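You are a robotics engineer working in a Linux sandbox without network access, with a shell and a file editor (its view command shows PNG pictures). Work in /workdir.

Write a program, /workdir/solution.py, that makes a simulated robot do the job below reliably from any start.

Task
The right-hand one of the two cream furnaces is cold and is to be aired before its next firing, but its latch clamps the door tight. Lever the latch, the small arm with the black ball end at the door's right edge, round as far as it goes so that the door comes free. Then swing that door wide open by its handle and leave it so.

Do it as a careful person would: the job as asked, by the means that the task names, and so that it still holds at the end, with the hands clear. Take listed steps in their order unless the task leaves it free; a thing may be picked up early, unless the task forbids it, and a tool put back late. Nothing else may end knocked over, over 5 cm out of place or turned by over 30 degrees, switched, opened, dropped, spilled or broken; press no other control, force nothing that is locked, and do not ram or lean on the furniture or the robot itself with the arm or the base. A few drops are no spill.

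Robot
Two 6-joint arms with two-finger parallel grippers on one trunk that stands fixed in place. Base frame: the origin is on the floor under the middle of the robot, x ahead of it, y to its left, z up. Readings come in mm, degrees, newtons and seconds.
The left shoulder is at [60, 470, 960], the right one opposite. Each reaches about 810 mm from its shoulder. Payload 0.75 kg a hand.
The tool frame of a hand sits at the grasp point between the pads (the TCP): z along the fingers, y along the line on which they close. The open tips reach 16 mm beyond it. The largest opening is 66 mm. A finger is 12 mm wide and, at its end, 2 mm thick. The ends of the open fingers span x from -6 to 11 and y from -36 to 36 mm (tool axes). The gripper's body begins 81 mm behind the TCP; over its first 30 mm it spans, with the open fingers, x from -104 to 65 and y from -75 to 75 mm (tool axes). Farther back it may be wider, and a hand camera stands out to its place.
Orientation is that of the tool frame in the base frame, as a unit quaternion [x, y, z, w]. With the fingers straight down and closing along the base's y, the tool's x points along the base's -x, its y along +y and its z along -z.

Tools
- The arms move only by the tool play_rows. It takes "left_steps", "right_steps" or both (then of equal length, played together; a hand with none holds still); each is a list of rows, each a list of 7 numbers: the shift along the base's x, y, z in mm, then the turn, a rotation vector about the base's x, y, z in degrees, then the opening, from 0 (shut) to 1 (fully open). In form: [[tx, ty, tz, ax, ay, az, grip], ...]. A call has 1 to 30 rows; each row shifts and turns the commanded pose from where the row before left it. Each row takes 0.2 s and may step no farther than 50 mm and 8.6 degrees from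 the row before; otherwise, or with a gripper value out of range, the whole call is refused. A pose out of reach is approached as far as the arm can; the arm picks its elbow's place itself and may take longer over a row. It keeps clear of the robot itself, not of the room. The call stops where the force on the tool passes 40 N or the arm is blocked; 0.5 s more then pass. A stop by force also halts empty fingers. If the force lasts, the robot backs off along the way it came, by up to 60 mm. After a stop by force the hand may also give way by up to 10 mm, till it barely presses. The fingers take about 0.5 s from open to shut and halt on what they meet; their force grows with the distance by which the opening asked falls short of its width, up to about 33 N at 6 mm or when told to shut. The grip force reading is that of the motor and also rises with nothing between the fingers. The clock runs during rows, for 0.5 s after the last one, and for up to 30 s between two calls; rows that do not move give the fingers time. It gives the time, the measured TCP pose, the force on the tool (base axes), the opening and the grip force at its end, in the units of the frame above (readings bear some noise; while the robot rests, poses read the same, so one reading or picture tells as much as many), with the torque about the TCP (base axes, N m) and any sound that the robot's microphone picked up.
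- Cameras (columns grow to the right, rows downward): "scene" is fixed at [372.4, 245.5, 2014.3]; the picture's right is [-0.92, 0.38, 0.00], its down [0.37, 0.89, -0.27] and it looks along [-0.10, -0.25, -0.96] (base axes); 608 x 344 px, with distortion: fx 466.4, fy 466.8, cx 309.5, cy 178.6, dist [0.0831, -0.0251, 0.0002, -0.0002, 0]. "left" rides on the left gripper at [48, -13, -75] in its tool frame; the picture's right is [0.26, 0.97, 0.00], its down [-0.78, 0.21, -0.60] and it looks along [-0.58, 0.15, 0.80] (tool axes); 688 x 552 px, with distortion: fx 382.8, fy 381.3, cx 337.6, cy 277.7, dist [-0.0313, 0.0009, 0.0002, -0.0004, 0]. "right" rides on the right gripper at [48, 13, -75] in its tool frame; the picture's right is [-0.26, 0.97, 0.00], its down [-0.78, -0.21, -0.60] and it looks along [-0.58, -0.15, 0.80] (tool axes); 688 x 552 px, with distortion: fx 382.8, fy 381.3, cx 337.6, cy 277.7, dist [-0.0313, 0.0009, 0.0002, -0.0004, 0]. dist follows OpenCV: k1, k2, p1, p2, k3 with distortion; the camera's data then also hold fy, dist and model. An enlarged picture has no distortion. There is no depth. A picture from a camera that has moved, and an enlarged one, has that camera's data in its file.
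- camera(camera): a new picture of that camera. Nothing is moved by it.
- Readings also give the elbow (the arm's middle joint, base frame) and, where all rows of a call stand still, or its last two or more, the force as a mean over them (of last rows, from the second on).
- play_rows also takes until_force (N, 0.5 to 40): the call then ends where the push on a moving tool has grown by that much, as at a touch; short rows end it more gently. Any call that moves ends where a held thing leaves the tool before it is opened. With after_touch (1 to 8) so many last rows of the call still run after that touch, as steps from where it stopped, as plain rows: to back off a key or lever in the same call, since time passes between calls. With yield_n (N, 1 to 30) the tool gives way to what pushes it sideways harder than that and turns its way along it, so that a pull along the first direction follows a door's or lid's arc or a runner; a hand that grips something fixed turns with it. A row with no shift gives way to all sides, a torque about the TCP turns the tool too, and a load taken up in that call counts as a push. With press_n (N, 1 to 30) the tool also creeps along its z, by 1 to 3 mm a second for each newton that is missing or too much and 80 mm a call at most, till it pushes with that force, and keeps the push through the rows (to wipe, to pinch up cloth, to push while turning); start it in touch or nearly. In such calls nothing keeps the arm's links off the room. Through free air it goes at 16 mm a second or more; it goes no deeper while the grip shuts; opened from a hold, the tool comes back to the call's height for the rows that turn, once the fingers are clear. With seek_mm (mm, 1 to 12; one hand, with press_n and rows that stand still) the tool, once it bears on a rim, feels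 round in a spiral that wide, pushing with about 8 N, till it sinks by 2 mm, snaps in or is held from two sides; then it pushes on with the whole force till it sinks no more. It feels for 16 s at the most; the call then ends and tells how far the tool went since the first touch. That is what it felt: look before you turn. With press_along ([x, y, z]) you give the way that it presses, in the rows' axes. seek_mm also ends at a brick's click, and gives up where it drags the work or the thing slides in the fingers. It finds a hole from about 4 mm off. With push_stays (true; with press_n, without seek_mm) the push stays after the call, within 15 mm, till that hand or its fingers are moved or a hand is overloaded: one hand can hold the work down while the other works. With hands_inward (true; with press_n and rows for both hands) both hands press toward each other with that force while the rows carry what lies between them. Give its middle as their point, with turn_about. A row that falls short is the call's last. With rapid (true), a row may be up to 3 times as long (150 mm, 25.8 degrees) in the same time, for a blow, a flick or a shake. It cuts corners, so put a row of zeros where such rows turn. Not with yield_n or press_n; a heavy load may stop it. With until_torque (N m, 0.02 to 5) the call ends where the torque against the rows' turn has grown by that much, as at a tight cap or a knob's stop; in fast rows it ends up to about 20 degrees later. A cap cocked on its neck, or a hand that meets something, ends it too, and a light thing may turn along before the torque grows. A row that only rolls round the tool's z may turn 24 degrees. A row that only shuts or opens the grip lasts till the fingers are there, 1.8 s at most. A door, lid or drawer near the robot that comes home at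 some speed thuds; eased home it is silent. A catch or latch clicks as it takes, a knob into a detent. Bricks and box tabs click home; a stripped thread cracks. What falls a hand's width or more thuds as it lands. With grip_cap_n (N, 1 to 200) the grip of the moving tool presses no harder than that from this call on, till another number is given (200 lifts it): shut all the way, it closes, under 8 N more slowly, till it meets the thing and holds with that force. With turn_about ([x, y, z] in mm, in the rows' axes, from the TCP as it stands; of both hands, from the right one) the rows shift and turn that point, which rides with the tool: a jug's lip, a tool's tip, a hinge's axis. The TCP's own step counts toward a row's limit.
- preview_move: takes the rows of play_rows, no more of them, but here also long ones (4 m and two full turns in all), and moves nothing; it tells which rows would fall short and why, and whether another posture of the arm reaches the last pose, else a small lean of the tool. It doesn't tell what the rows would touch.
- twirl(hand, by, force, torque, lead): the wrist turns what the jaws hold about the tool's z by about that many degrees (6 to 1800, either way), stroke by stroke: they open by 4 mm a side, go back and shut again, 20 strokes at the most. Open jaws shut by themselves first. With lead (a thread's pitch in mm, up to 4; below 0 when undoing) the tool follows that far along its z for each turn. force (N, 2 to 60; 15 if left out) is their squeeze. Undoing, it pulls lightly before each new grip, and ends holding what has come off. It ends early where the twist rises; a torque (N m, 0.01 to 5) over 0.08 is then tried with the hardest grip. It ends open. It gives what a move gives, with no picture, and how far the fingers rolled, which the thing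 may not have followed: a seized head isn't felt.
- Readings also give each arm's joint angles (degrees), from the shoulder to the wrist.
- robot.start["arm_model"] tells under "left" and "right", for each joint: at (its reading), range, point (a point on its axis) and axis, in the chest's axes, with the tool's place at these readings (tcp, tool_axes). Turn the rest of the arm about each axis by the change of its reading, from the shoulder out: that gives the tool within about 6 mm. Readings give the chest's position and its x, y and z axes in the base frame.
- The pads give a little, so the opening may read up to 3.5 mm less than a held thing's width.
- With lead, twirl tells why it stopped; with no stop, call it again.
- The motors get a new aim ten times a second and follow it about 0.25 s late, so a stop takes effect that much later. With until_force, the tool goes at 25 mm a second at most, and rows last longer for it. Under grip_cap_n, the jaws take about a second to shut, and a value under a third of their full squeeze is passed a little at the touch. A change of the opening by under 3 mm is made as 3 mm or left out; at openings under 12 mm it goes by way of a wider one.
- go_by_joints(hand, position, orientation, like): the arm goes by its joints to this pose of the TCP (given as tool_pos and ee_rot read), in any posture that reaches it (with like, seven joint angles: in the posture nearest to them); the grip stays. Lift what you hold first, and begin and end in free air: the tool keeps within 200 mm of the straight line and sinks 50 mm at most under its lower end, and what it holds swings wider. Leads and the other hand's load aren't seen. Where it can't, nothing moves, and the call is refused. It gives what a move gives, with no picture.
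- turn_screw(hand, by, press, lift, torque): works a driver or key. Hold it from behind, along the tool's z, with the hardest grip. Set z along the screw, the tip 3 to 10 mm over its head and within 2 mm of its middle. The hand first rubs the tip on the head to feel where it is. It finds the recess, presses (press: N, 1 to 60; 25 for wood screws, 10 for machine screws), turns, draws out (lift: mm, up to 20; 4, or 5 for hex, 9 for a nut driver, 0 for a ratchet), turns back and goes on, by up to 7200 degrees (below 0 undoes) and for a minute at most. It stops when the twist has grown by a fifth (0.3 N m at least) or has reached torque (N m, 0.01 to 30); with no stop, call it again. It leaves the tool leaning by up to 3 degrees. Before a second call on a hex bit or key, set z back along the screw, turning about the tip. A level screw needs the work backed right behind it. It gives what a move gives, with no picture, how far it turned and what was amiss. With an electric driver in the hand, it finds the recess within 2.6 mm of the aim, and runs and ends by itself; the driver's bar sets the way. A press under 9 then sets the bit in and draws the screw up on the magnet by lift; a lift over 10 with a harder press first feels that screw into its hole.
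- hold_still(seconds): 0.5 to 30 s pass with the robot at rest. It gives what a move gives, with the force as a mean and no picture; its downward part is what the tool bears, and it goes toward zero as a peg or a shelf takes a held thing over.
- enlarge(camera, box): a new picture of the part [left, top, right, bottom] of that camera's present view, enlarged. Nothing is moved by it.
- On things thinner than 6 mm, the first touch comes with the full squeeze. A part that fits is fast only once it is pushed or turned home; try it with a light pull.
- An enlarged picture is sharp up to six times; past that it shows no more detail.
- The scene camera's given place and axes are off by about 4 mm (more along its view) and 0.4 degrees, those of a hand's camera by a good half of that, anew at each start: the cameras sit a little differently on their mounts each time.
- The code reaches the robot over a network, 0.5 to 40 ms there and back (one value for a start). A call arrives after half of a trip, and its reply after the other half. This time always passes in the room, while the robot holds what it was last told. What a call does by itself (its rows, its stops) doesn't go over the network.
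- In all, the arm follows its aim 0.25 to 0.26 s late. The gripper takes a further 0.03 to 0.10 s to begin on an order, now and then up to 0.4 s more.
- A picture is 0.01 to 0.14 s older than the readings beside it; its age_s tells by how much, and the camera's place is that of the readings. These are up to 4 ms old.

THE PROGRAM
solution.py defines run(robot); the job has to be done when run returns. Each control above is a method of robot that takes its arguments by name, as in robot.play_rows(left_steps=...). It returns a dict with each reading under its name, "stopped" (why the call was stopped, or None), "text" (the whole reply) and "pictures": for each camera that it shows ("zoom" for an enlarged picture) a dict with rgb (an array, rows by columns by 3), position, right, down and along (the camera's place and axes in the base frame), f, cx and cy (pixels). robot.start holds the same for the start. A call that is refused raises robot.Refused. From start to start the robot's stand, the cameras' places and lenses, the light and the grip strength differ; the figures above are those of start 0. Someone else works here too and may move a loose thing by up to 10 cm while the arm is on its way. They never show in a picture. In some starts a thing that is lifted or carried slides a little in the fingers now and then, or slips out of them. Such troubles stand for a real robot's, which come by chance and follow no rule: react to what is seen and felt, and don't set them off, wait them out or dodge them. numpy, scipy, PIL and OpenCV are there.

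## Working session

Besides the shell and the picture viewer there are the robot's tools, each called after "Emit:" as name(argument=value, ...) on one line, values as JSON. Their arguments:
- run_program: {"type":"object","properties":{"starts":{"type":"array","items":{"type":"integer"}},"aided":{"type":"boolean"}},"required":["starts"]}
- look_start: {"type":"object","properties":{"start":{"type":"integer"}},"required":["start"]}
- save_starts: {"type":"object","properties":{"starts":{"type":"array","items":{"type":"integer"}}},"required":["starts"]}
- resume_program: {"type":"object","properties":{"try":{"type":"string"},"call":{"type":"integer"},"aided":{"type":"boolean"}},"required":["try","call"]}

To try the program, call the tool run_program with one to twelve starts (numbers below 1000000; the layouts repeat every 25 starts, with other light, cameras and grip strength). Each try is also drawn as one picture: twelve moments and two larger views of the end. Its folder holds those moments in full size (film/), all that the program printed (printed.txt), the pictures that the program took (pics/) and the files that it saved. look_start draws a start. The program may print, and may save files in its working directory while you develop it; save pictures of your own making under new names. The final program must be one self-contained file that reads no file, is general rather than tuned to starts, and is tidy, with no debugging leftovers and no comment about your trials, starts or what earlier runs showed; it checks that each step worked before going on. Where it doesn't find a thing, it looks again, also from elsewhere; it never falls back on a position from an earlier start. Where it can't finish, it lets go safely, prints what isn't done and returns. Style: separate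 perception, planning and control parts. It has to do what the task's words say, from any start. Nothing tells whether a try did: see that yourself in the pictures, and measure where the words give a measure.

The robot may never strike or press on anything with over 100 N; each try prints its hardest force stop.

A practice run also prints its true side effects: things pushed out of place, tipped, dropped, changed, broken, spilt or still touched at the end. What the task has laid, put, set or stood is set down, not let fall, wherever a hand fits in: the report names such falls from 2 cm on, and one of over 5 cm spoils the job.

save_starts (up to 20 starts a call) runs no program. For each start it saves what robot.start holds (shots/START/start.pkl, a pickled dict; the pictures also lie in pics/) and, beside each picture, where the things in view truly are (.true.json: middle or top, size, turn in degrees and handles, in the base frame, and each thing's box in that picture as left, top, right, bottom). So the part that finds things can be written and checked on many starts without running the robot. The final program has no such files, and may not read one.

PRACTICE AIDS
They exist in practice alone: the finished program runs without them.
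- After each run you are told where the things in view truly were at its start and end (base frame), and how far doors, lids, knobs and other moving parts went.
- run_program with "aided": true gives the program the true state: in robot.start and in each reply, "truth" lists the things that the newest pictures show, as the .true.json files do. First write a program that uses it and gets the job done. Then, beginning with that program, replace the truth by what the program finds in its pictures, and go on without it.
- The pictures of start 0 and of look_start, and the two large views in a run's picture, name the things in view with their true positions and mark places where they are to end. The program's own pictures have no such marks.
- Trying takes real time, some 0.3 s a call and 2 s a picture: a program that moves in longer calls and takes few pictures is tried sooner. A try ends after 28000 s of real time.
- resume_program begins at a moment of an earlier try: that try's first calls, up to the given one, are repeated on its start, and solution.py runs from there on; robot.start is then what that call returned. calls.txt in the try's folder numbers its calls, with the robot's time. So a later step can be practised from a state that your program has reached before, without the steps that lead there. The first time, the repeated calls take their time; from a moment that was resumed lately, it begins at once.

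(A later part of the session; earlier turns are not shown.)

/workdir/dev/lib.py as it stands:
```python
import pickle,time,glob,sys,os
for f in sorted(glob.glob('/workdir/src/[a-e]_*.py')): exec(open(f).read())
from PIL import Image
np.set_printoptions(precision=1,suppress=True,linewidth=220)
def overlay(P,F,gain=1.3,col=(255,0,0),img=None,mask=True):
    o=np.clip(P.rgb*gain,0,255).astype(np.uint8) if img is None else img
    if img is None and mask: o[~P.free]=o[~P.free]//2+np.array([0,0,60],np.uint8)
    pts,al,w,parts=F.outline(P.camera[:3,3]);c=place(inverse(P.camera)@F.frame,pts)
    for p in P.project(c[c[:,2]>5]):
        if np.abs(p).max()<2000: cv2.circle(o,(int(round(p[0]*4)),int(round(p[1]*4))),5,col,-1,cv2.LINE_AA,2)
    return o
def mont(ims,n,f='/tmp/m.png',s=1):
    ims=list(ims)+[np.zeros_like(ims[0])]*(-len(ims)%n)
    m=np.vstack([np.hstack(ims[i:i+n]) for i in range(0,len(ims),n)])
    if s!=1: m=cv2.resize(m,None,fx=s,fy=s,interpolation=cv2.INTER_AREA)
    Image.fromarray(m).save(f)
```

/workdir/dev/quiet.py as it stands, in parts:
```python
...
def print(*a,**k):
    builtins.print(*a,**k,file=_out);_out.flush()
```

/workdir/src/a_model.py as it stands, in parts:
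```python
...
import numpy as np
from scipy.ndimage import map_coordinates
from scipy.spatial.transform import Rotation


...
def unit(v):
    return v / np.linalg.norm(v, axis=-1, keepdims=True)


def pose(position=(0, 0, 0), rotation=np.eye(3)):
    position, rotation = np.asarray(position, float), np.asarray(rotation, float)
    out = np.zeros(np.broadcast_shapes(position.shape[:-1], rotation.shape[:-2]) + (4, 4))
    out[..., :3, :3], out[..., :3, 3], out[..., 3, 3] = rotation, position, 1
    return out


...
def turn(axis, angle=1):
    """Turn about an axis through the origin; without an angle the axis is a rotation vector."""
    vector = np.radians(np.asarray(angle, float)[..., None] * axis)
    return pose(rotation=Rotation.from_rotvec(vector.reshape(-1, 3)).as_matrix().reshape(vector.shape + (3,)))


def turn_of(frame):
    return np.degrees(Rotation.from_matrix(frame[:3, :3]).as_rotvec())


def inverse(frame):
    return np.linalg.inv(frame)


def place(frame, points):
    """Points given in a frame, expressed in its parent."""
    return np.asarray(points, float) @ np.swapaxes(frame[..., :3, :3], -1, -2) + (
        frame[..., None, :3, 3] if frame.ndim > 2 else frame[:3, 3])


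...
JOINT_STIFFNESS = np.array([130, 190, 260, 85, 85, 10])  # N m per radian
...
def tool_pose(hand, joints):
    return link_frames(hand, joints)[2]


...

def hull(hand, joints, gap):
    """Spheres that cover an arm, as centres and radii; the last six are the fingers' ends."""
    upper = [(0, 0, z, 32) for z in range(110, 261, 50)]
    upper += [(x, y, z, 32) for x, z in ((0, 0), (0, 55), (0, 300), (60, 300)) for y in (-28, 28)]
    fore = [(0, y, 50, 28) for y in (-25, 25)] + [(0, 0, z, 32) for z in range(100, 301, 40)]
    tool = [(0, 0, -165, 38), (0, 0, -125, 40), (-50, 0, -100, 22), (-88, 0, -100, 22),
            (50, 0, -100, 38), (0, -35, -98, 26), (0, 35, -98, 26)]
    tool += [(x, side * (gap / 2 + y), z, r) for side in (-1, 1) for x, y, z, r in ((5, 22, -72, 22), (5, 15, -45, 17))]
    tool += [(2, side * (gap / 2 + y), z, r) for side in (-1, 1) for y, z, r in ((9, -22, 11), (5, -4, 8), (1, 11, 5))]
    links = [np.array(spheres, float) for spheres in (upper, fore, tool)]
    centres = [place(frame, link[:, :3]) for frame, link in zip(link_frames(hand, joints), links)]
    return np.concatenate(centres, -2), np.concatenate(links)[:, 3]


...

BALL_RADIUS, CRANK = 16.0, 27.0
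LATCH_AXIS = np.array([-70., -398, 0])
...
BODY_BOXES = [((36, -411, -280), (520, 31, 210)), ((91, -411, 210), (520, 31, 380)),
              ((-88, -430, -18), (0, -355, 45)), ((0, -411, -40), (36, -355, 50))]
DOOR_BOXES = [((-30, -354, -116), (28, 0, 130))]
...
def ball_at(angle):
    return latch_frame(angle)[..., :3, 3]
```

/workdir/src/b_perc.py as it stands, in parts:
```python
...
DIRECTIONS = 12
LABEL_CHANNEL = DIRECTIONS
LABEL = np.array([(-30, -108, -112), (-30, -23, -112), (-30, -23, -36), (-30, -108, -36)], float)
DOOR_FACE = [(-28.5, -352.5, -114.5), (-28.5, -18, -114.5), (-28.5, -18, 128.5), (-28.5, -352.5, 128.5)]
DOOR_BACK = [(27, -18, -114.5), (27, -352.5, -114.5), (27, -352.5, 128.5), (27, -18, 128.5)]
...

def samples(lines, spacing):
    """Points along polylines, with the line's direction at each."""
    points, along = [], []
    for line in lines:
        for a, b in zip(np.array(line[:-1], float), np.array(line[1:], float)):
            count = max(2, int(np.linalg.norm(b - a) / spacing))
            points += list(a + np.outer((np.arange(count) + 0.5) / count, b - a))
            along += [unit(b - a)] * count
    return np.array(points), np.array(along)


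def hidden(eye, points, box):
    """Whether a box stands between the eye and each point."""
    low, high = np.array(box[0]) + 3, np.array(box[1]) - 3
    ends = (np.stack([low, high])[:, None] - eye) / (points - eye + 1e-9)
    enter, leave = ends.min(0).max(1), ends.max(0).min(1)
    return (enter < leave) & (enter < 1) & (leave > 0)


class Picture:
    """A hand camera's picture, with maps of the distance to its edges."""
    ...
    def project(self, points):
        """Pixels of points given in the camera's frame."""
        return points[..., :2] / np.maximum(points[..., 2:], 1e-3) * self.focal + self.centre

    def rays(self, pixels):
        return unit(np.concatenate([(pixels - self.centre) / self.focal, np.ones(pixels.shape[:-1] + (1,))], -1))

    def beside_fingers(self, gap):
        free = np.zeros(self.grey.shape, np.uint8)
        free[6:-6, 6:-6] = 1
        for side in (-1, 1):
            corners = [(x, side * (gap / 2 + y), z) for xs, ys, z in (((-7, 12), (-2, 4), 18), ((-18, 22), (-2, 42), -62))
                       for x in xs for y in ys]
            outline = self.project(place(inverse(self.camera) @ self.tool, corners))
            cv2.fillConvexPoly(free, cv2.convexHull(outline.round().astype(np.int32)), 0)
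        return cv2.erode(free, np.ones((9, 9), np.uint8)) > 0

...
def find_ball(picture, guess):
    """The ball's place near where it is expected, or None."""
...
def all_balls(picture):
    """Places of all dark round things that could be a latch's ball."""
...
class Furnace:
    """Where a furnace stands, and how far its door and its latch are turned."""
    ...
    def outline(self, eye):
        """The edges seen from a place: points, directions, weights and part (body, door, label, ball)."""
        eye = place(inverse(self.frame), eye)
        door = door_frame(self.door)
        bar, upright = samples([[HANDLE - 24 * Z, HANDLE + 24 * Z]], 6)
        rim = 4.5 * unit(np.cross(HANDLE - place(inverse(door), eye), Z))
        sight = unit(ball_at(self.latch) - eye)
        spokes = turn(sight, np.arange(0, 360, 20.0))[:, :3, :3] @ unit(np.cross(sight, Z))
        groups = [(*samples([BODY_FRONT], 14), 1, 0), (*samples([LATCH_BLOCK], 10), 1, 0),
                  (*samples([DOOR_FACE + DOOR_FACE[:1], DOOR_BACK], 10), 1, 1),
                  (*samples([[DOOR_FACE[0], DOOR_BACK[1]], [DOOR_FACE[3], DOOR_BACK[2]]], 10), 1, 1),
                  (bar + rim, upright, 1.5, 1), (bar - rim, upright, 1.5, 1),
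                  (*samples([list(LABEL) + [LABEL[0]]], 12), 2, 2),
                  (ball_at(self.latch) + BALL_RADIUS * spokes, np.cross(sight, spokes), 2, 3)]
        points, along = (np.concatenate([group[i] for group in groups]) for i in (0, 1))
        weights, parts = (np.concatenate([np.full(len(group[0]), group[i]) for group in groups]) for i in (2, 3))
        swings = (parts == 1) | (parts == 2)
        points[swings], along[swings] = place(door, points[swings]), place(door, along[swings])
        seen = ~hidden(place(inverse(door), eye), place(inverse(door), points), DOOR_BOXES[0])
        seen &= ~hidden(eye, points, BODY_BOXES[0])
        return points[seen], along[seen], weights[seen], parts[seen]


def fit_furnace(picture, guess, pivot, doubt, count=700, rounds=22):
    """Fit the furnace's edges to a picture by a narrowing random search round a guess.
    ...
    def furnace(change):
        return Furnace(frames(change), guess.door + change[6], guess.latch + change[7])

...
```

```bash
cd /workdir && cat > dev/dims.py <<'E'
exec(open('/workdir/dev/lib.py').read())
from scipy.optimize import least_squares
from scipy.sparse import lil_matrix
out=[d for d in pickle.load(open('/tmp/fits.pkl','rb')) if d['match']>0.7]
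VV={s:pickle.load(open(f'/workdir/runs/010_start{s}/views.pkl','rb'))[1] for s in (2,3,5,7)}
P0=dict(fx=-28.5,fr=-352.5,fl=-18,fb=-114.5,ft=128.5,fxb=-28.5,fxt=-28.5,bx=27,br=-352.5,bb=-114.5,bt=128.5,X=36,R=-411,L=31,T=210,B=-186,G=-278,r1=-400,r2=-354,r3=-328,l3=-52,l2=-28,l1=19,
        kx=6,kr=-411,kl=-385,kb=-40,kt=50,lr=-108,ll=-23,lb=-112,lt=-36,lx=-30,hr=4.5,rad=16.)
names=list(P0)
def segs(p,eye):
    g=type('o',(),p);S=[]
    S+=[((g.fx,g.fr,-105),(g.fx,g.fr,120),'free'),((g.fx,g.fl,-105),(g.fx,g.fl,120),'hinge'),((g.fxb,-345,g.fb),(g.fxb,-25,g.fb),'bot'),((g.fxt,-345,g.ft),(g.fxt,-25,g.ft),'top')]
    S+=[((g.bx,g.br,-105),(g.bx,g.br,120),'back'),((-22,g.fr,g.fb),(20,g.br,g.bb),'sb'),((-22,g.fr,g.ft),(20,g.br,g.bt),'st'),((g.bx,-345,g.bb),(g.bx,-25,g.bb),'bb'),((g.bx,-345,g.bt),(g.bx,-25,g.bt),'bt')]
    B=[(g.X,y,z) for y,z in ((g.R,g.T),(g.R,g.B),(g.r1,g.G),(g.r2,g.G),(g.r3,g.B),(g.l3,g.B),(g.l2,g.G),(g.l1,g.G),(g.L,g.B),(g.L,g.T),(g.R,g.T))]
    S+=[(a,b,f'body{i}') for i,(a,b) in enumerate(zip(B,B[1:]))]
    K=[(g.kx,g.kr,g.kb),(g.kx,g.kl,g.kb),(g.kx,g.kl,g.kt),(g.kx,g.kr,g.kt),(g.kx,g.kr,g.kb)]
    S+=[(a,b,f'blk{i}') for i,(a,b) in enumerate(zip(K,K[1:]))]
    K=[(g.lx,g.lr,g.lb),(g.lx,g.ll,g.lb),(g.lx,g.ll,g.lt),(g.lx,g.lr,g.lt),(g.lx,g.lr,g.lb)]
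    S+=[(a,b,f'lab{i}') for i,(a,b) in enumerate(zip(K,K[1:]))]
    rim=g.hr*unit(np.cross(HANDLE-eye,Z))
    S+=[(HANDLE-22*Z+k*rim,HANDLE+22*Z+k*rim,f'h{k}') for k in (1,-1)]
    return np.array([s[0] for s in S],float),np.array([s[1] for s in S],float),[s[2] for s in S]
for d in out:
    h,q,p,R,pic=VV[d['s']][d['i']];d['P']=Picture(pic,pose(p,R),66);d['T']=inverse(d['cam'])@d['fit']
    b=find_ball(d['P'],place(d['fit'],ball_at(0)));d['ball']=None if b is None else place(inverse(d['cam']),b)
    rgb=cv2.GaussianBlur(d['P'].rgb.astype(np.float32),(0,0),1);d['chroma']=rgb[...,1]-rgb[...,2]
p=dict(P0)
for it,W in enumerate((7,5,4)):
    for d in out:
        P=d['P'];eye=inverse(d['T'])[:3,3];A,B,N=segs(p,eye);obs=[]
        for k,(a,b,nm) in enumerate(zip(A,B,N)):
            n=max(2,int(np.linalg.norm(b-a)/18))
            for t in (np.arange(n)+.5)/n:
                x=a+t*(b-a)
                if hidden(eye,x[None],DOOR_BOXES[0])[0] or hidden(eye,x[None],BODY_BOXES[0])[0]: continue
                c=place(d['T'],[x,x+unit(b-a)])
                if c[0,2]<20: continue
                u=P.project(c);e=unit(u[1]-u[0]);nn=np.array([-e[1],e[0]]);u=u[0]
                if not(10<u[0]<678 and 10<u[1]<542) or not P.free[int(u[1]),int(u[0])]: continue
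                o=np.arange(-W-2,W+2.01,.25);g=u+o[:,None,None]*nn+np.arange(-6,7.)[None,:,None]*e
                I=map_coordinates(d['chroma'] if nm[:3]=='lab' else P.grey,[g[...,1],g[...,0]],order=1,mode='nearest').mean(1)
                G=np.abs(I[8:]-I[:-8])/2;j=G.argmax()
                if G[j]<1.2 or j<3 or j>len(G)-4: continue
                obs.append((k,P.rays(u+o[j+4]*nn)))
        d['k']=np.array([o[0] for o in obs]);d['r']=np.array([o[1] for o in obs])
    def one(d,pp,x):
        T=d['T']@pose(ball_at(0)+x[:3])@turn(x[3:])@pose(-ball_at(0));A,B,N=segs(pp,inverse(T)[:3,3])
        n=unit(np.cross(place(T,A),place(T,B)));r=list((n[d['k']]*d['r']).sum(1)*382)
        if d['ball'] is not None:
            b=place(T,ball_at(0));r+=list(np.cross(unit(b),unit(d['ball']))*382*3)+[(pp['rad']/np.linalg.norm(b)-16/np.linalg.norm(d['ball']))*382*5]
        return T,np.array(r+list(x/20))
    def res(x):
        pp=dict(zip(names,x[:len(names)]));xs=x[len(names):].reshape(-1,6)
        pr=[(pp[k]-P0[k])/2 for k in names]+[(pp['lx']+30)*20,(pp['rad']-16)*3]
        return np.concatenate([one(d,pp,xx)[1] for d,xx in zip(out,xs)]+[pr])
    x0=np.r_[[p[k] for k in names],np.zeros(6*len(out))];m=len(res(x0));S=lil_matrix((m,len(x0)));S[:,:len(names)]=1;r0=0
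    for j,d in enumerate(out):
        n=len(one(d,p,np.zeros(6))[1]);S[r0:r0+n,len(names)+6*j:len(names)+6*j+6]=1;r0+=n
    x=x0
    from scipy.optimize._numdiff import approx_derivative
    for gn in range(6):
        r=res(x);w=1/np.sqrt(1+(r/1.0)**2);w[r0:]=1
        J=approx_derivative(res,x,method='2-point',abs_step=1e-4,sparsity=S).toarray()*w[:,None]
        x=x-np.linalg.solve(J.T@J,J.T@(r*w))
    p=dict(zip(names,x[:len(names)]))
    for d,xx in zip(out,x[len(names):].reshape(-1,6)): d['T']=one(d,p,xx)[0]
    print(np.median(np.abs(res(x))),{k:round(float(v),1) for k,v in p.items()})
N=segs(p,np.zeros(3))[2];R={n:[] for n in N}
for d in out:
    for k,r in zip(d['k'],one(d,p,np.zeros(6))[1]): R[N[k]].append(r)
print({n:(len(v),round(float(np.median(np.abs(v))),2)) for n,v in R.items() if v})
for d in out: 
    if d['ball'] is not None and d['i'] in (4,5,8,9,16): print(d['s'],d['i'],place(inverse(d['T']),d['ball'])-ball_at(0))
pickle.dump([{k:d[k] for k in ('s','i','T')} for d in out],open('/tmp/refined.pkl','wb'))
E
time python3 dev/dims.py
```

```text
0.9706014803535081 {'fx': -26.4, 'fr': -354.5, 'fl': -19.2, 'fb': -113.1, 'ft': 129.5, 'fxb': -27.7, 'fxt': -24.0, 'bx': 23.7, 'br': -355.0, 'bb': -113.5, 'bt': 124.1, 'X': 33.7, 'R': -412.2, 'L': 31.4, 'T': 211.5, 'B': -183.6, 'G': -277.0, 'r1': -400.1, 'r2': -352.4, 'r3': -327.8, 'l3': -53.2, 'l2': -28.8, 'l1': 18.6, 'kx': 7.8, 'kr': -413.0, 'kl': -386.6, 'kb': -36.2, 'kt': 51.7, 'lr': -108.8, 'll': -24.7, 'lb': -112.0, 'lt': -35.8, 'lx': -29.9, 'hr': 3.4, 'rad': 16.3}
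0.2270213211289836 {'fx': -25.5, 'fr': -354.5, 'fl': -18.0, 'fb': -113.2, 'ft': 130.0, 'fxb': -27.7, 'fxt': -22.6, 'bx': 22.0, 'br': -355.6, 'bb': -113.0, 'bt': 123.8, 'X': 33.4, 'R': -412.2, 'L': 31.5, 'T': 211.6, 'B': -183.7, 'G': -277.1, 'r1': -399.8, 'r2': -352.4, 'r3': -327.8, 'l3': -53.1, 'l2': -28.6, 'l1': 18.7, 'kx': 9.1, 'kr': -413.3, 'kl': -386.4, 'kb': -33.5, 'kt': 52.1, 'lr': -108.6, 'll': -24.6, 'lb': -112.2, 'lt': -35.9, 'lx': -29.9, 'hr': 3.4, 'rad': 16.4}
0.24467539280100042 {'fx': -25.5, 'fr': -354.5, 'fl': -18.0, 'fb': -113.2, 'ft': 129.6, 'fxb': -27.5, 'fxt': -25.3, 'bx': 21.5, 'br': -355.7, 'bb': -112.6, 'bt': 124.3, 'X': 33.3, 'R': -412.2, 'L': 31.9, 'T': 211.8, 'B': -183.6, 'G': -277.0, 'r1': -399.6, 'r2': -352.2, 'r3': -327.7, 'l3': -52.7, 'l2': -28.3, 'l1': 19.1, 'kx': 9.2, 'kr': -413.3, 'kl': -386.4, 'kb': -33.0, 'kt': 52.1, 'lr': -108.3, 'll': -24.2, 'lb': -112.0, 'lt': -35.8, 'lx': -29.9, 'hr': 3.4, 'rad': 16.4}
{'free': (438, 0.41), 'bot': (520, 0.25), 'top': (297, 0.12), 'back': (269, 0.21), 'sb': (50, 0.2), 'st': (35, 0.86), 'body0': (535, 0.22), 'body1': (116, 0.21), 'body2': (44, 0.1), 'body3': (142, 0.13), 'body4': (409, 0.12), 'body5': (98, 0.06), 'body6': (32, 0.13), 'body7': (94, 0.18), 'body8': (185, 0.17), 'body9': (504, 0.17), 'blk0': (70, 0.6), 'blk1': (116, 0.63), 'blk2': (83, 0.56), 'blk3': (114, 1.4), 'lab0': (95, 0.13), 'lab1': (100, 0.18), 'lab2': (94, 0.07), 'lab3': (110, 0.3), 'h1': (72, 0.54), 'h-1': (53, 0.76)}
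2 4 [-2.8 -1.2 -0.3]
2 5 [-3.2 -1.2 -0.6]
2 8 [-4.5  0.7 -2.4]
2 9 [-5.8  1.1 -1.4]
2 16 [-4.9  3.6 -1.5]
3 4 [-2.6 -1.  -0.1]
3 5 [-3.3 -1.  -0.3]
3 8 [-4.   0.9 -2. ]
3 16 [-9.2  6.8 -3.1]
5 4 [-4.8 -2.  -0.2]
5 5 [-2.9 -1.  -0.3]
5 8 [-5.   0.8 -2.7]
5 16 [-7.9  6.6 -2.8]
7 4 [-3.3 -1.2 -0.3]
7 5 [-3.3 -1.1 -0.5]
7 8 [-4.3  0.7 -2.4]
7 9 [-6.   1.2 -1.4]
7 16 [-9.3  8.1 -3.1]
real	0m23.833s
user	0m23.513s
sys	0m0.757s
```

```bash
cd /workdir && cat dev/lat.py | head -30; python3 dev/lat.py runs/009_start2 runs/009_start9 2>&1 | cut -c1-200 | head -70
```

```text
import sys,pickle,numpy as np
for d in sys.argv[1:]:
    print(d)
    for tag,h,cp,cR,r in pickle.load(open(d+'/log.pkl','rb')):
        if tag[0]=='f' or tag in('grip','relax','open'):
            T={t['name']:t for t in r.get('truth',[])}
            print(f'{tag:9s}',r[h+'_tool_pos'],'F',r[h+'_contact_force'],'Tx',r[h+'_ft_torque'][0],'gap',r[h+'_finger_gap'],'L',T.get('right furnace latch',{}).get('now'),(r['stopped'] or '')[30:90])
runs/009_start2
grip      [314.0, -65.3, 1069.3] F [-0.7, 5.8, 1.1] Tx 0.0 gap 31.0 L -0.0 
f10 a0 r0 [314.1, -65.3, 1070.4] F [0.2, -3.1, -8.6] Tx -0.39 gap 30.6 L 4.3 
f13 a2 r9 [314.7, -65.2, 1073.1] F [-1.0, -3.1, -13.0] Tx -0.33 gap 30.6 L 11.9 
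f13 a8 r19 [314.7, -65.4, 1074.8] F [-0.6, 5.3, -11.1] Tx -0.44 gap 30.6 L 17.3 
f16 a12 r28 [315.0, -66.2, 1077.9] F [-0.5, 10.0, -12.8] Tx -0.34 gap 30.6 L 25.6 
f16 a18 r38 [315.4, -67.5, 1081.2] F [-0.1, 13.3, -12.0] Tx -0.37 gap 30.2 L 34.7 
f16 a26 r48 [315.5, -69.5, 1084.2] F [-1.6, 22.1, -9.5] Tx -0.32 gap 30.2 L 43.7 
f16 a33 r58 [316.1, -71.7, 1087.0] F [-3.1, 19.4, -10.4] Tx -0.32 gap 30.2 L 52.3 
f16 a41 r68 [316.3, -74.8, 1089.5] F [-4.2, 25.8, -7.6] Tx -0.29 gap 30.2 L 61.3 
f16 a49 r78 [316.6, -78.2, 1091.3] F [-4.4, 22.7, -7.0] Tx -0.35 gap 30.2 L 70.9 
f16 a57 r88 [316.6, -81.8, 1092.7] F [-7.3, 23.5, -6.3] Tx -0.3 gap 30.2 L 81.0 
f16 a66 r98 [317.0, -85.8, 1092.9] F [-4.9, 24.9, -2.3] Tx -0.25 gap 30.2 L 91.0 
f16 a75 r109 [317.2, -90.0, 1092.9] F [-5.2, 24.2, -1.8] Tx -0.26 gap 30.2 L 101.1 
f16 a84 r119 [317.4, -94.4, 1092.0] F [-3.4, 27.9, 1.0] Tx -0.07 gap 30.2 L 111.6 
f16 a95 r129 [317.8, -97.2, 1090.4] F [-1.6, 31.5, 4.8] Tx -0.42 gap 30.2 L 120.0 
f16 a103 r138 [317.9, -97.9, 1091.4] F [-1.7, 28.7, 4.6] Tx -0.45 gap 30.2 L 120.0 
f19 a104 r143 [317.9, -98.0, 1091.4] F [-2.8, 24.7, 3.5] Tx -0.46 gap 30.2 L 120.0 
relax     [318.3, -97.1, 1091.6] F [-2.1, -15.2, -5.1] Tx 0.35 gap 30.2 L 118.9 
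open      [317.7, -94.9, 1094.2] F [-0.2, -9.7, -0.4] Tx 0.03 gap 65.9 L 118.8 
runs/009_start9
grip      [526.4, -127.0, 1068.1] F [-12.5, -14.1, 1.6] Tx 0.01 gap 33.0 L -0.0 
f10 a0 r0 [527.0, -127.3, 1069.5] F [-7.6, -8.8, -11.0] Tx -0.47 gap 33.0 L 3.1 
f13 a3 r10 [527.7, -127.9, 1071.7] F [-0.6, 2.4, -12.7] Tx -0.34 gap 32.8 L 8.1 
f16 a8 r19 [528.7, -128.1, 1073.1] F [-1.2, 2.6, -18.5] Tx -0.45 gap 32.1 L 11.5 
f19 a11 r29 [529.1, -128.9, 1076.0] F [-2.1, 7.5, -18.0] Tx -0.22 gap 31.7 L 18.4 
f19 a17 r39 [530.5, -130.2, 1078.6] F [-0.5, 9.9, -19.4] Tx -0.36 gap 31.0 L 25.1 
f19 a24 r48 [530.8, -132.0, 1082.3] F [-5.4, 9.2, -17.1] Tx -0.42 gap 30.8 L 34.0 
f19 a33 r58 [531.3, -134.7, 1085.8] F [-4.6, 17.5, -14.8] Tx -0.31 gap 30.6 L 43.3 
f19 a43 r68 [532.1, -137.7, 1088.6] F [-2.2, 25.2, -11.2] Tx -0.33 gap 30.4 L 51.6 
f19 a52 r79 [532.6, -141.3, 1091.4] F [-0.9, 30.2, -7.9] Tx -0.14 gap 30.4 L 61.2 
f19 a61 r89 [532.9, -145.6, 1093.2] F [-3.7, 27.5, -6.2] Tx -0.32 gap 30.1 L 70.9 
f19 a71 r99 [533.1, -150.3, 1094.3] F [-1.5, 30.2, -1.5] Tx -0.14 gap 30.1 L 81.4 
f19 a82 r110 [533.0, -155.7, 1094.8] F [-0.2, 31.0, 1.3] Tx -0.08 gap 30.1 L 92.0 
f19 a94 r121 [533.1, -160.7, 1094.1] F [-2.3, 28.8, 5.5] Tx -0.01 gap 30.1 L 103.1 
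f19 a104 r132 [533.6, -164.3, 1092.9] F [-8.7, 19.0, 6.9] Tx -0.38 gap 30.1 L 110.9 
f19 a113 r140 [533.6, -164.3, 1092.9] F [-10.2, 16.1, 6.2] Tx -0.43 gap 30.1 L 110.9 
f22 a113 r140 [533.6, -164.6, 1092.9] F [-11.6, 17.2, 6.7] Tx -0.33 gap 30.1 L 111.3 
relax     [533.7, -165.1, 1093.8] F [-13.6, -15.9, -5.9] Tx 0.32 gap 30.1 L 111.5 
open      [534.7, -164.2, 1098.2] F [-8.1, -10.2, -1.0] Tx 0.16 gap 66.0 L 111.5 
```

```bash
cd /workdir/src && python3 - <<'E'
import re
s=open('a_model.py').read()
s=s.replace("BALL_RADIUS, CRANK = 16.0, 27.0","BALL_RADIUS, CRANK = 16.4, 27.0")
s=s.replace("from scipy.ndimage import map_coordinates\n","from scipy.ndimage import map_coordinates\nfrom scipy.optimize import least_squares\n")
s=s.replace("((-88, -430, -18), (0, -355, 45))","((-87, -430, -18), (0, -355, 45))")
s=s.replace('''def hull(hand''','''def yielded(hand, joints, force):
    """The joint aims with which the soft arm, standing at these joints, pushes with a force."""
    lever = (tool_pose(hand, joints + 0.01 * np.eye(6)) - tool_pose(hand, joints))[:, :3, 3] / 1000 / np.radians(0.01)
    return joints + np.degrees(lever @ force / JOINT_STIFFNESS)


def hull(hand''')
open('a_model.py','w').write(s)
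s=open('b_perc.py').read()
a=s.index("LABEL = np.array");b=s.index("def samples")
s=s[:a]+'''LABEL = np.array([(-30, -108.3, -112), (-30, -24.2, -112), (-30, -24.2, -35.8), (-30, -108.3, -35.8)])
DOOR_FACE = [(-26.5, -354.5, -113), (-26.5, -18, -113), (-26.5, -18, 129), (-26.5, -354.5, 129)]
DOOR_BACK = [(22, -18, -113), (22, -355.5, -113), (22, -355.5, 125), (22, -18, 125)]
BODY_FRONT = [(33.3, y, z) for y, z in ((-412.2, 211.8), (-412.2, -183.6), (-399.6, -277), (-352.2, -277),
                                        (-327.7, -183.6), (-52.7, -183.6), (-28.3, -277), (19.1, -277),
                                        (31.9, -183.6), (31.9, 211.8), (-412.2, 211.8))]
LATCH_BLOCK = [(9, -413.3, -33), (9, -386.4, -33), (9, -386.4, 52), (9, -413.3, 52), (9, -413.3, -33)]


'''+s[b:]
s=s.replace("rim = 4.5 *","rim = 4 *")
s=s.replace("low, high = np.array(box[0]) + 3, np.array(box[1]) - 3","low, high = np.array(box[0]) + 7, np.array(box[1]) - 7")
s=s.replace("(((-7, 12), (-2, 4), 18), ((-18, 22), (-2, 42), -62))","(((-7, 11), (0, 4), 17), ((-17, 14), (0, 46), -62))")
s+='''

def furnaces_in(picture):
    """All furnaces with a shut door that a picture shows."""
    found = []
    for ball in all_balls(picture):
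        if 900 < ball[2] < 1250:
            guess = Furnace(pose(ball - ball_at(0)))
            found.append(fit_furnace(picture, guess, ball, (12, 12, 12, 3, 3, 6, 0.01, 0.01)))
    return [furnace for furnace in found if furnace.match > GOOD_MATCH]


class Survey:
    """Works out the furnace's place and the errors of the joint readings from all sightings together."""

    OFFSET_DOUBT = np.array([1.5, 0.7, 0.7, 2, 1.5, 4])

    def __init__(self):
        self.sightings = []
        self.offsets = {"left": np.zeros(6), "right": np.zeros(6)}
        self.frame = None

    def add(self, hand, read_joints, furnace_from_tool):
        self.sightings.append((hand, read_joints, furnace_from_tool))
        first = tool_pose(hand, read_joints) @ furnace_from_tool
        origin = pose(first[:3, 3]) if self.frame is None else self.frame

        def unpack(values):
            return {"left": values[:6], "right": values[6:12]}, origin @ pose(values[12:15]) @ turn(Z, values[15])

        def errors(values):
            offsets, frame = unpack(values)
            out = [values[:6] / self.OFFSET_DOUBT, values[6:12] / self.OFFSET_DOUBT]
            for side, joints, seen in self.sightings:
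                error = seen @ inverse(frame) @ tool_pose(side, joints + offsets[side])
                out += [error[:3, 3] / 3.5, turn_of(error) / 0.5]
            return np.concatenate(out)

        start = np.concatenate([self.offsets["left"], self.offsets["right"], np.zeros(4)])
        self.offsets, self.frame = unpack(least_squares(errors, start, loss="soft_l1", f_scale=1.5).x)

    def count(self, hand):
        return sum(side == hand for side, _, _ in self.sightings)
'''
s=s.replace("LABEL_CHANNEL = DIRECTIONS\n","LABEL_CHANNEL = DIRECTIONS\nGOOD_MATCH = 0.6\n")
open('b_perc.py','w').write(s)
E
cat > /tmp/t3.py <<'E'
exec(open('/workdir/dev/lib.py').read())
ims=[]
for s in (2,3,5,7):
    b,V=pickle.load(open(f'/workdir/runs/010_start{s}/views.pkl','rb'))
    for i in (2,3,12):
        h,q,p,R,pic=V[i];P=Picture(pic,pose(p,R),66);t=time.time();o=[]
        for ball in all_balls(P):
            F=fit_furnace(P,Furnace(pose(ball - ball_at(0))),ball,(12, 12, 12, 3, 3, 6, 0.01, 0.01));o.append((ball.round().tolist(),round(float(F.match),2)))
        print(s,i,b,o,'%.1f'%(time.time()-t))
    S=Survey();G=Furnace(pose(b-ball_at(0)))
    for i in (3,4,5,8,12,14,16):
        h,q,p,R,pic=V[i];P=Picture(pic,pose(p,R),66);F=fit_furnace(P,G,p,[11,11,11,3,3,3,.01,.01]);t=time.time()
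        S.add(h,np.delete(q,2),inverse(P.tool)@F.frame)
        bb=find_ball(P,F.ball())
        print('  ',i,'%.2f'%F.match,None if bb is None else F.ball()-bb,S.frame[:3,3]-G.frame[:3,3],turn_of(S.frame)[2].round(1),S.offsets,'%.1f'%(time.time()-t))
        if (s,i) in ((2,3),(2,4),(2,8),(3,5),(3,12),(3,16)): ims.append(overlay(P,F))
mont(ims,3)
E
python3 /tmp/t3.py
```

```text
2 2 [ 326.  -76. 1066.] [([577.0, -727.0, 917.0], 0.29), ([681.0, -597.0, 1274.0], 0.37), ([709.0, -664.0, 1282.0], 0.3), ([909.0, -80.0, 804.0], 0.28), ([612.0, -157.0, 930.0], 0.39)] 3.2
2 3 [ 326.  -76. 1066.] [([455.0, 131.0, 1012.0], 0.48), ([824.0, -110.0, 872.0], 0.31), ([305.0, -59.0, 1065.0], 0.93)] 2.0
2 12 [ 326.  -76. 1066.] [([691.0, 183.0, 643.0], 0.17), ([404.0, -246.0, 983.0], 0.37), ([531.0, 234.0, 732.0], 0.32), ([324.0, -84.0, 1028.0], 0.9)] 2.4
   3 0.93 [-0.8 -2.4  0.1] [-42.   16.4  -0.5] 3.0 {'left': array([0., 0., 0., 0., 0., 0.]), 'right': array([-0. , -0.2, -0.2,  2.2, -0.6,  3.2])} 0.1
   4 0.92 [-2.1 -0.8 -0.6] [-15.8   0.8  -1.3] 0.4 {'left': array([0., 0., 0., 0., 0., 0.]), 'right': array([ 0. , -0.2, -0.1,  3. ,  1.5,  4.2])} 0.1
   5 0.90 [-0.  -0.3 -0.1] [-14.5   0.4  -2.3] 0.3 {'left': array([0., 0., 0., 0., 0., 0.]), 'right': array([-0. , -0.2, -0. ,  3.2,  1.5,  4.4])} 0.1
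   8 0.82 [0.7 0.2 0.5] [-17.5   3.9   0.8] 0.6 {'left': array([0., 0., 0., 0., 0., 0.]), 'right': array([-0. , -0.5, -0.3,  2.8,  1.8,  3.7])} 0.1
   12 0.90 [-5.   9.3  3. ] [ 0.7 -5.   0.4] -0.7 {'left': array([ 0.7, -0.3, -0.1, -0.9, -0.1,  4.5]), 'right': array([-1.3, -0.6, -0.1,  2.9,  1.8,  3.8])} 0.2
   14 0.87 None [ 1.4 -5.   0.7] -0.8 {'left': array([ 1. , -0.4, -0.1, -0.9,  0.2,  4.4]), 'right': array([-1.4, -0.6, -0.2,  2.8,  1.8,  3.8])} 0.2
   16 0.82 [-1.7  1.7 -0.1] [ 1.3 -4.9  1.1] -0.8 {'left': array([ 1.1, -0.4, -0.2, -0.9,  0.3,  4.4]), 'right': array([-1.4, -0.6, -0.2,  2.8,  1.8,  3.7])} 0.1
3 2 [ 526. -126. 1066.] [([866.0, -728.0, 1251.0], 0.3), ([539.0, -132.0, 1031.0], 0.92), ([772.0, -100.0, 1283.0], 0.37), ([656.0, -127.0, 1260.0], 0.42)] 2.6
3 3 [ 526. -126. 1066.] [([546.0, -132.0, 1040.0], 0.93), ([884.0, -52.0, 1332.0], 0.35), ([884.0, -43.0, 1489.0], 0.37), ([554.0, 426.0, 1000.0], 0.97), ([428.0, 457.0, 938.0], 0.43), ([547.0, 445.0, 1203.0], 0.33), ([729.0, -260.0, 921.0], 0.22), ([613.0, -176.0, 629.0], 0.28), ([434.0, 237.0, 1186.0], 0.43)] 5.1
3 12 [ 526. -126. 1066.] [([781.0, 269.0, 747.0], 0.35), ([943.0, 103.0, 1035.0], 0.38), ([543.0, -134.0, 1079.0], 0.95), ([809.0, 359.0, 1147.0], 0.46), ([661.0, 192.0, 813.0], 0.2), ([624.0, 118.0, 677.0], 0.14), ([612.0, 189.0, 894.0], 0.22), ([827.0, 140.0, 1365.0], 0.18), ([645.0, -82.0, 826.0], 0.31), ([836.0, 128.0, 1488.0], 0.44), ([506.0, -129.0, 1207.0], 0.39), ([661.0, 136.0, 1403.0], 0.36)] 6.4
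   3 0.93 [-19.7  -7.6   3.8] [ 18.3 -18.7  -4.1] -2.2 {'left': array([0., 0., 0., 0., 0., 0.]), 'right': array([ 0. , -0.1, -0.1, -0.9, -0. ,  4.1])} 0.1
   4 0.89 [-2.3 -1.  -0.2] [13.1 -9.6 -3.2] -1.2 {'left': array([0., 0., 0., 0., 0., 0.]), 'right': array([ 0. , -0.2,  0.1, -1.3, -0.8,  3.6])} 0.1
   5 0.89 [-0.9 -0.3  0. ] [13.3 -8.8 -2.7] -1.1 {'left': array([0., 0., 0., 0., 0., 0.]), 'right': array([ 0. , -0.2,  0.1, -1.4, -0.9,  3.5])} 0.1
   8 0.80 [ 0.9 -0.3 -0.2] [13.4 -7.7 -0.7] -1.0 {'left': array([0., 0., 0., 0., 0., 0.]), 'right': array([-0. , -0.2,  0. , -1.5, -0.8,  3.4])} 0.1
   12 0.95 [-6.9  9.   0.4] [ 1.7 -0.2  0.7] -0.0 {'left': array([ 0.4, -0.2,  0.2,  1.2, -0.4,  0.2]), 'right': array([ 0.9, -0.5,  0.1, -1.5, -0.8,  3.3])} 0.2
   14 0.92 [-3.3  2.9 -0.5] [ 2.1 -0.9  0.1] -0.1 {'left': array([ 0.2, -0.1,  0.4,  1.2, -0.5,  0.3]), 'right': array([ 0.8, -0.5,  0.2, -1.5, -0.8,  3.4])} 0.1
   16 0.83 [ 3. -2.  1.] [ 3.  -2.1  0.5] -0.1 {'left': array([-0.1, -0.1,  0.3,  1.2, -0.7,  0.2]), 'right': array([ 0.7, -0.5,  0.2, -1.5, -0.8,  3.3])} 0.2
5 2 [ 526. -176. 1066.] [([819.0, -86.0, 866.0], 0.23), ([546.0, -183.0, 1107.0], 0.86), ([808.0, -771.0, 1318.0], 0.32), ([768.0, -259.0, 992.0], 0.29), ([478.0, -557.0, 1220.0], 0.26)] 3.1
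5 3 [ 526. -176. 1066.] [([878.0, -62.0, 1064.0], 0.41), ([562.0, 368.0, 1138.0], 0.96), ([502.0, 296.0, 1318.0], 0.34), ([430.0, 401.0, 1081.0], 0.52), ([716.0, -274.0, 971.0], 0.22), ([643.0, -89.0, 687.0], 0.26), ([677.0, -102.0, 891.0], 0.35), ([549.0, -179.0, 1089.0], 0.86), ([572.0, 271.0, 1369.0], 0.43), ([541.0, 360.0, 1337.0], 0.39), ([133.0, -311.0, 1148.0], 0.54)] 5.9
5 12 [ 526. -176. 1066.] [([602.0, -120.0, 912.0], 0.21), ([531.0, -208.0, 1103.0], 0.91), ([665.0, 281.0, 991.0], 0.36), ([624.0, 117.0, 666.0], 0.17), ([502.0, -158.0, 1235.0], 0.33), ([809.0, 270.0, 948.0], 0.47), ([760.0, 144.0, 1353.0], 0.22), ([602.0, 156.0, 1374.0], 0.38), ([365.0, 12.0, 1212.0], 0.35), ([140.0, 348.0, 1113.0], 0.24)] 5.1
   3 0.87 [-12.9  -4.    1.2] [ 6.8 -6.4 -3.1] -0.8 {'left': array([0., 0., 0., 0., 0., 0.]), 'right': array([ 0. ,  0.1,  0.1,  2.2, -0.1, -4.6])} 0.1
   4 0.90 [ 1.4  0.6 -0. ] [ 0.7  2.3 -3.5] 0.0 {'left': array([0., 0., 0., 0., 0., 0.]), 'right': array([-0. ,  0.1,  0.1,  1.9, -0.8, -4.9])} 0.1
   5 0.92 [-0.7 -0.6 -0. ] [ 1.1  2.2 -3.8] 0.0 {'left': array([0., 0., 0., 0., 0., 0.]), 'right': array([-0. ,  0.1,  0.2,  1.9, -0.8, -4.9])} 0.1
   8 0.85 [0.9 0.1 0.5] [-0.8  5.1 -0.3] 0.3 {'left': array([0., 0., 0., 0., 0., 0.]), 'right': array([-0. , -0.1, -0.1,  1.8, -0.5, -5.4])} 0.1
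   12 0.90 [-18.   22.2   1.3] [-5.2  7.3 -1.5] 0.7 {'left': array([-0.9, -0.3, -0.1,  1.8,  1. , -3. ]), 'right': array([ 0.3, -0.2,  0. ,  1.8, -0.5, -5.2])} 0.2
   14 0.89 [-7.5  7.2 -1.2] [-4.2  5.9 -2. ] 0.6 {'left': array([-1. , -0.4,  0.1,  1.8,  1. , -3.2]), 'right': array([ 0.2, -0.2,  0.1,  1.8, -0.6, -5.2])} 0.1
   16 0.89 [ 2.  -1.3  0.8] [-3.1  4.3 -1.6] 0.5 {'left': array([-1.2, -0.3,  0.1,  1.6,  0.7, -3.1]), 'right': array([ 0.1, -0.3,  0.2,  1.8, -0.5, -5.2])} 0.2
7 2 [ 476. -126. 1066.] [([794.0, -753.0, 869.0], 0.18), ([770.0, -204.0, 879.0], 0.38), ([497.0, -106.0, 1040.0], 0.91), ([724.0, -708.0, 890.0], 0.17), ([769.0, -661.0, 1249.0], 0.31), ([483.0, -514.0, 1189.0], 0.31), ([107.0, -238.0, 1121.0], 0.16)] 3.7
7 3 [ 476. -126. 1066.] [([759.0, 51.0, 1000.0], 0.41), ([465.0, 433.0, 1025.0], 0.98), ([361.0, 440.0, 965.0], 0.44), ([435.0, 354.0, 1217.0], 0.46), ([559.0, -147.0, 618.0], 0.32), ([684.0, -26.0, 763.0], 0.38), ([475.0, -119.0, 1054.0], 0.95), ([433.0, 14.0, 1230.0], 0.29), ([522.0, 262.0, 1228.0], 0.34), ([577.0, 386.0, 1358.0], 0.34), ([410.0, 499.0, 930.0], 0.43), ([336.0, 353.0, 971.0], 0.41), ([454.0, 323.0, 1285.0], 0.49), ([459.0, -128.0, 912.0], 0.31), ([109.0, -299.0, 1148.0], 0.45)] 7.5
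7 12 [ 476. -126. 1066.] [([550.0, 66.0, 641.0], 0.27), ([452.0, -164.0, 1102.0], 0.88), ([509.0, 94.0, 690.0], 0.2), ([534.0, 144.0, 893.0], 0.23), ([847.0, 85.0, 1546.0], 0.42), ([494.0, -69.0, 883.0], 0.26), ([466.0, -142.0, 1237.0], 0.38), ([621.0, 216.0, 781.0], 0.29), ([651.0, 144.0, 1430.0], 0.48)] 4.8
   3 0.96 [-7.3 -4.3  1.2] [-10.    1.    0.5] 0.4 {'left': array([0., 0., 0., 0., 0., 0.]), 'right': array([-0. , -0.1, -0.1, -0.4, -0.1,  2.8])} 0.1
   4 0.92 [-0.7 -0.7 -0.3] [-2.4 -4.9  0.5] -0.3 {'left': array([0., 0., 0., 0., 0., 0.]), 'right': array([ 0. , -0.1,  0. , -0.3,  0.5,  3.1])} 0.1
   5 0.91 [ 0.  -0.1 -0.1] [-2.  -4.9 -0.1] -0.4 {'left': array([0., 0., 0., 0., 0., 0.]), 'right': array([-0. , -0. ,  0.1, -0.2,  0.5,  3.2])} 0.1
   8 0.84 [0.8 0.  0.4] [-2.9 -3.1  2.9] -0.2 {'left': array([0., 0., 0., 0., 0., 0.]), 'right': array([ 0. , -0.2, -0.2, -0.4,  0.6,  2.8])} 0.1
   12 0.89 [-6.6  9.6  0.4] [-9.5  0.8  0.4] 0.3 {'left': array([-2.2, -0.2, -0.2,  1. ,  1.7, -4.3]), 'right': array([ 0.5, -0.1, -0. , -0.4,  0.6,  3.1])} 0.2
   14 0.89 [-2.9  3.  -0.7] [-9.4  0.4 -0.9] 0.2 {'left': array([-1.9, -0.3, -0.2,  1.1,  1.8, -4.3]), 'right': array([ 0.5,  0. ,  0.1, -0.4,  0.5,  3.2])} 0.1
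   16 0.77 [ 6.1 -4.   0.9] [-10.2   1.   -1.2] 0.3 {'left': array([-1.3, -0.4,  0. ,  1.3,  2.3, -3.9]), 'right': array([ 0.6,  0. ,  0.1, -0.4,  0.5,  3.2])} 0.2
```

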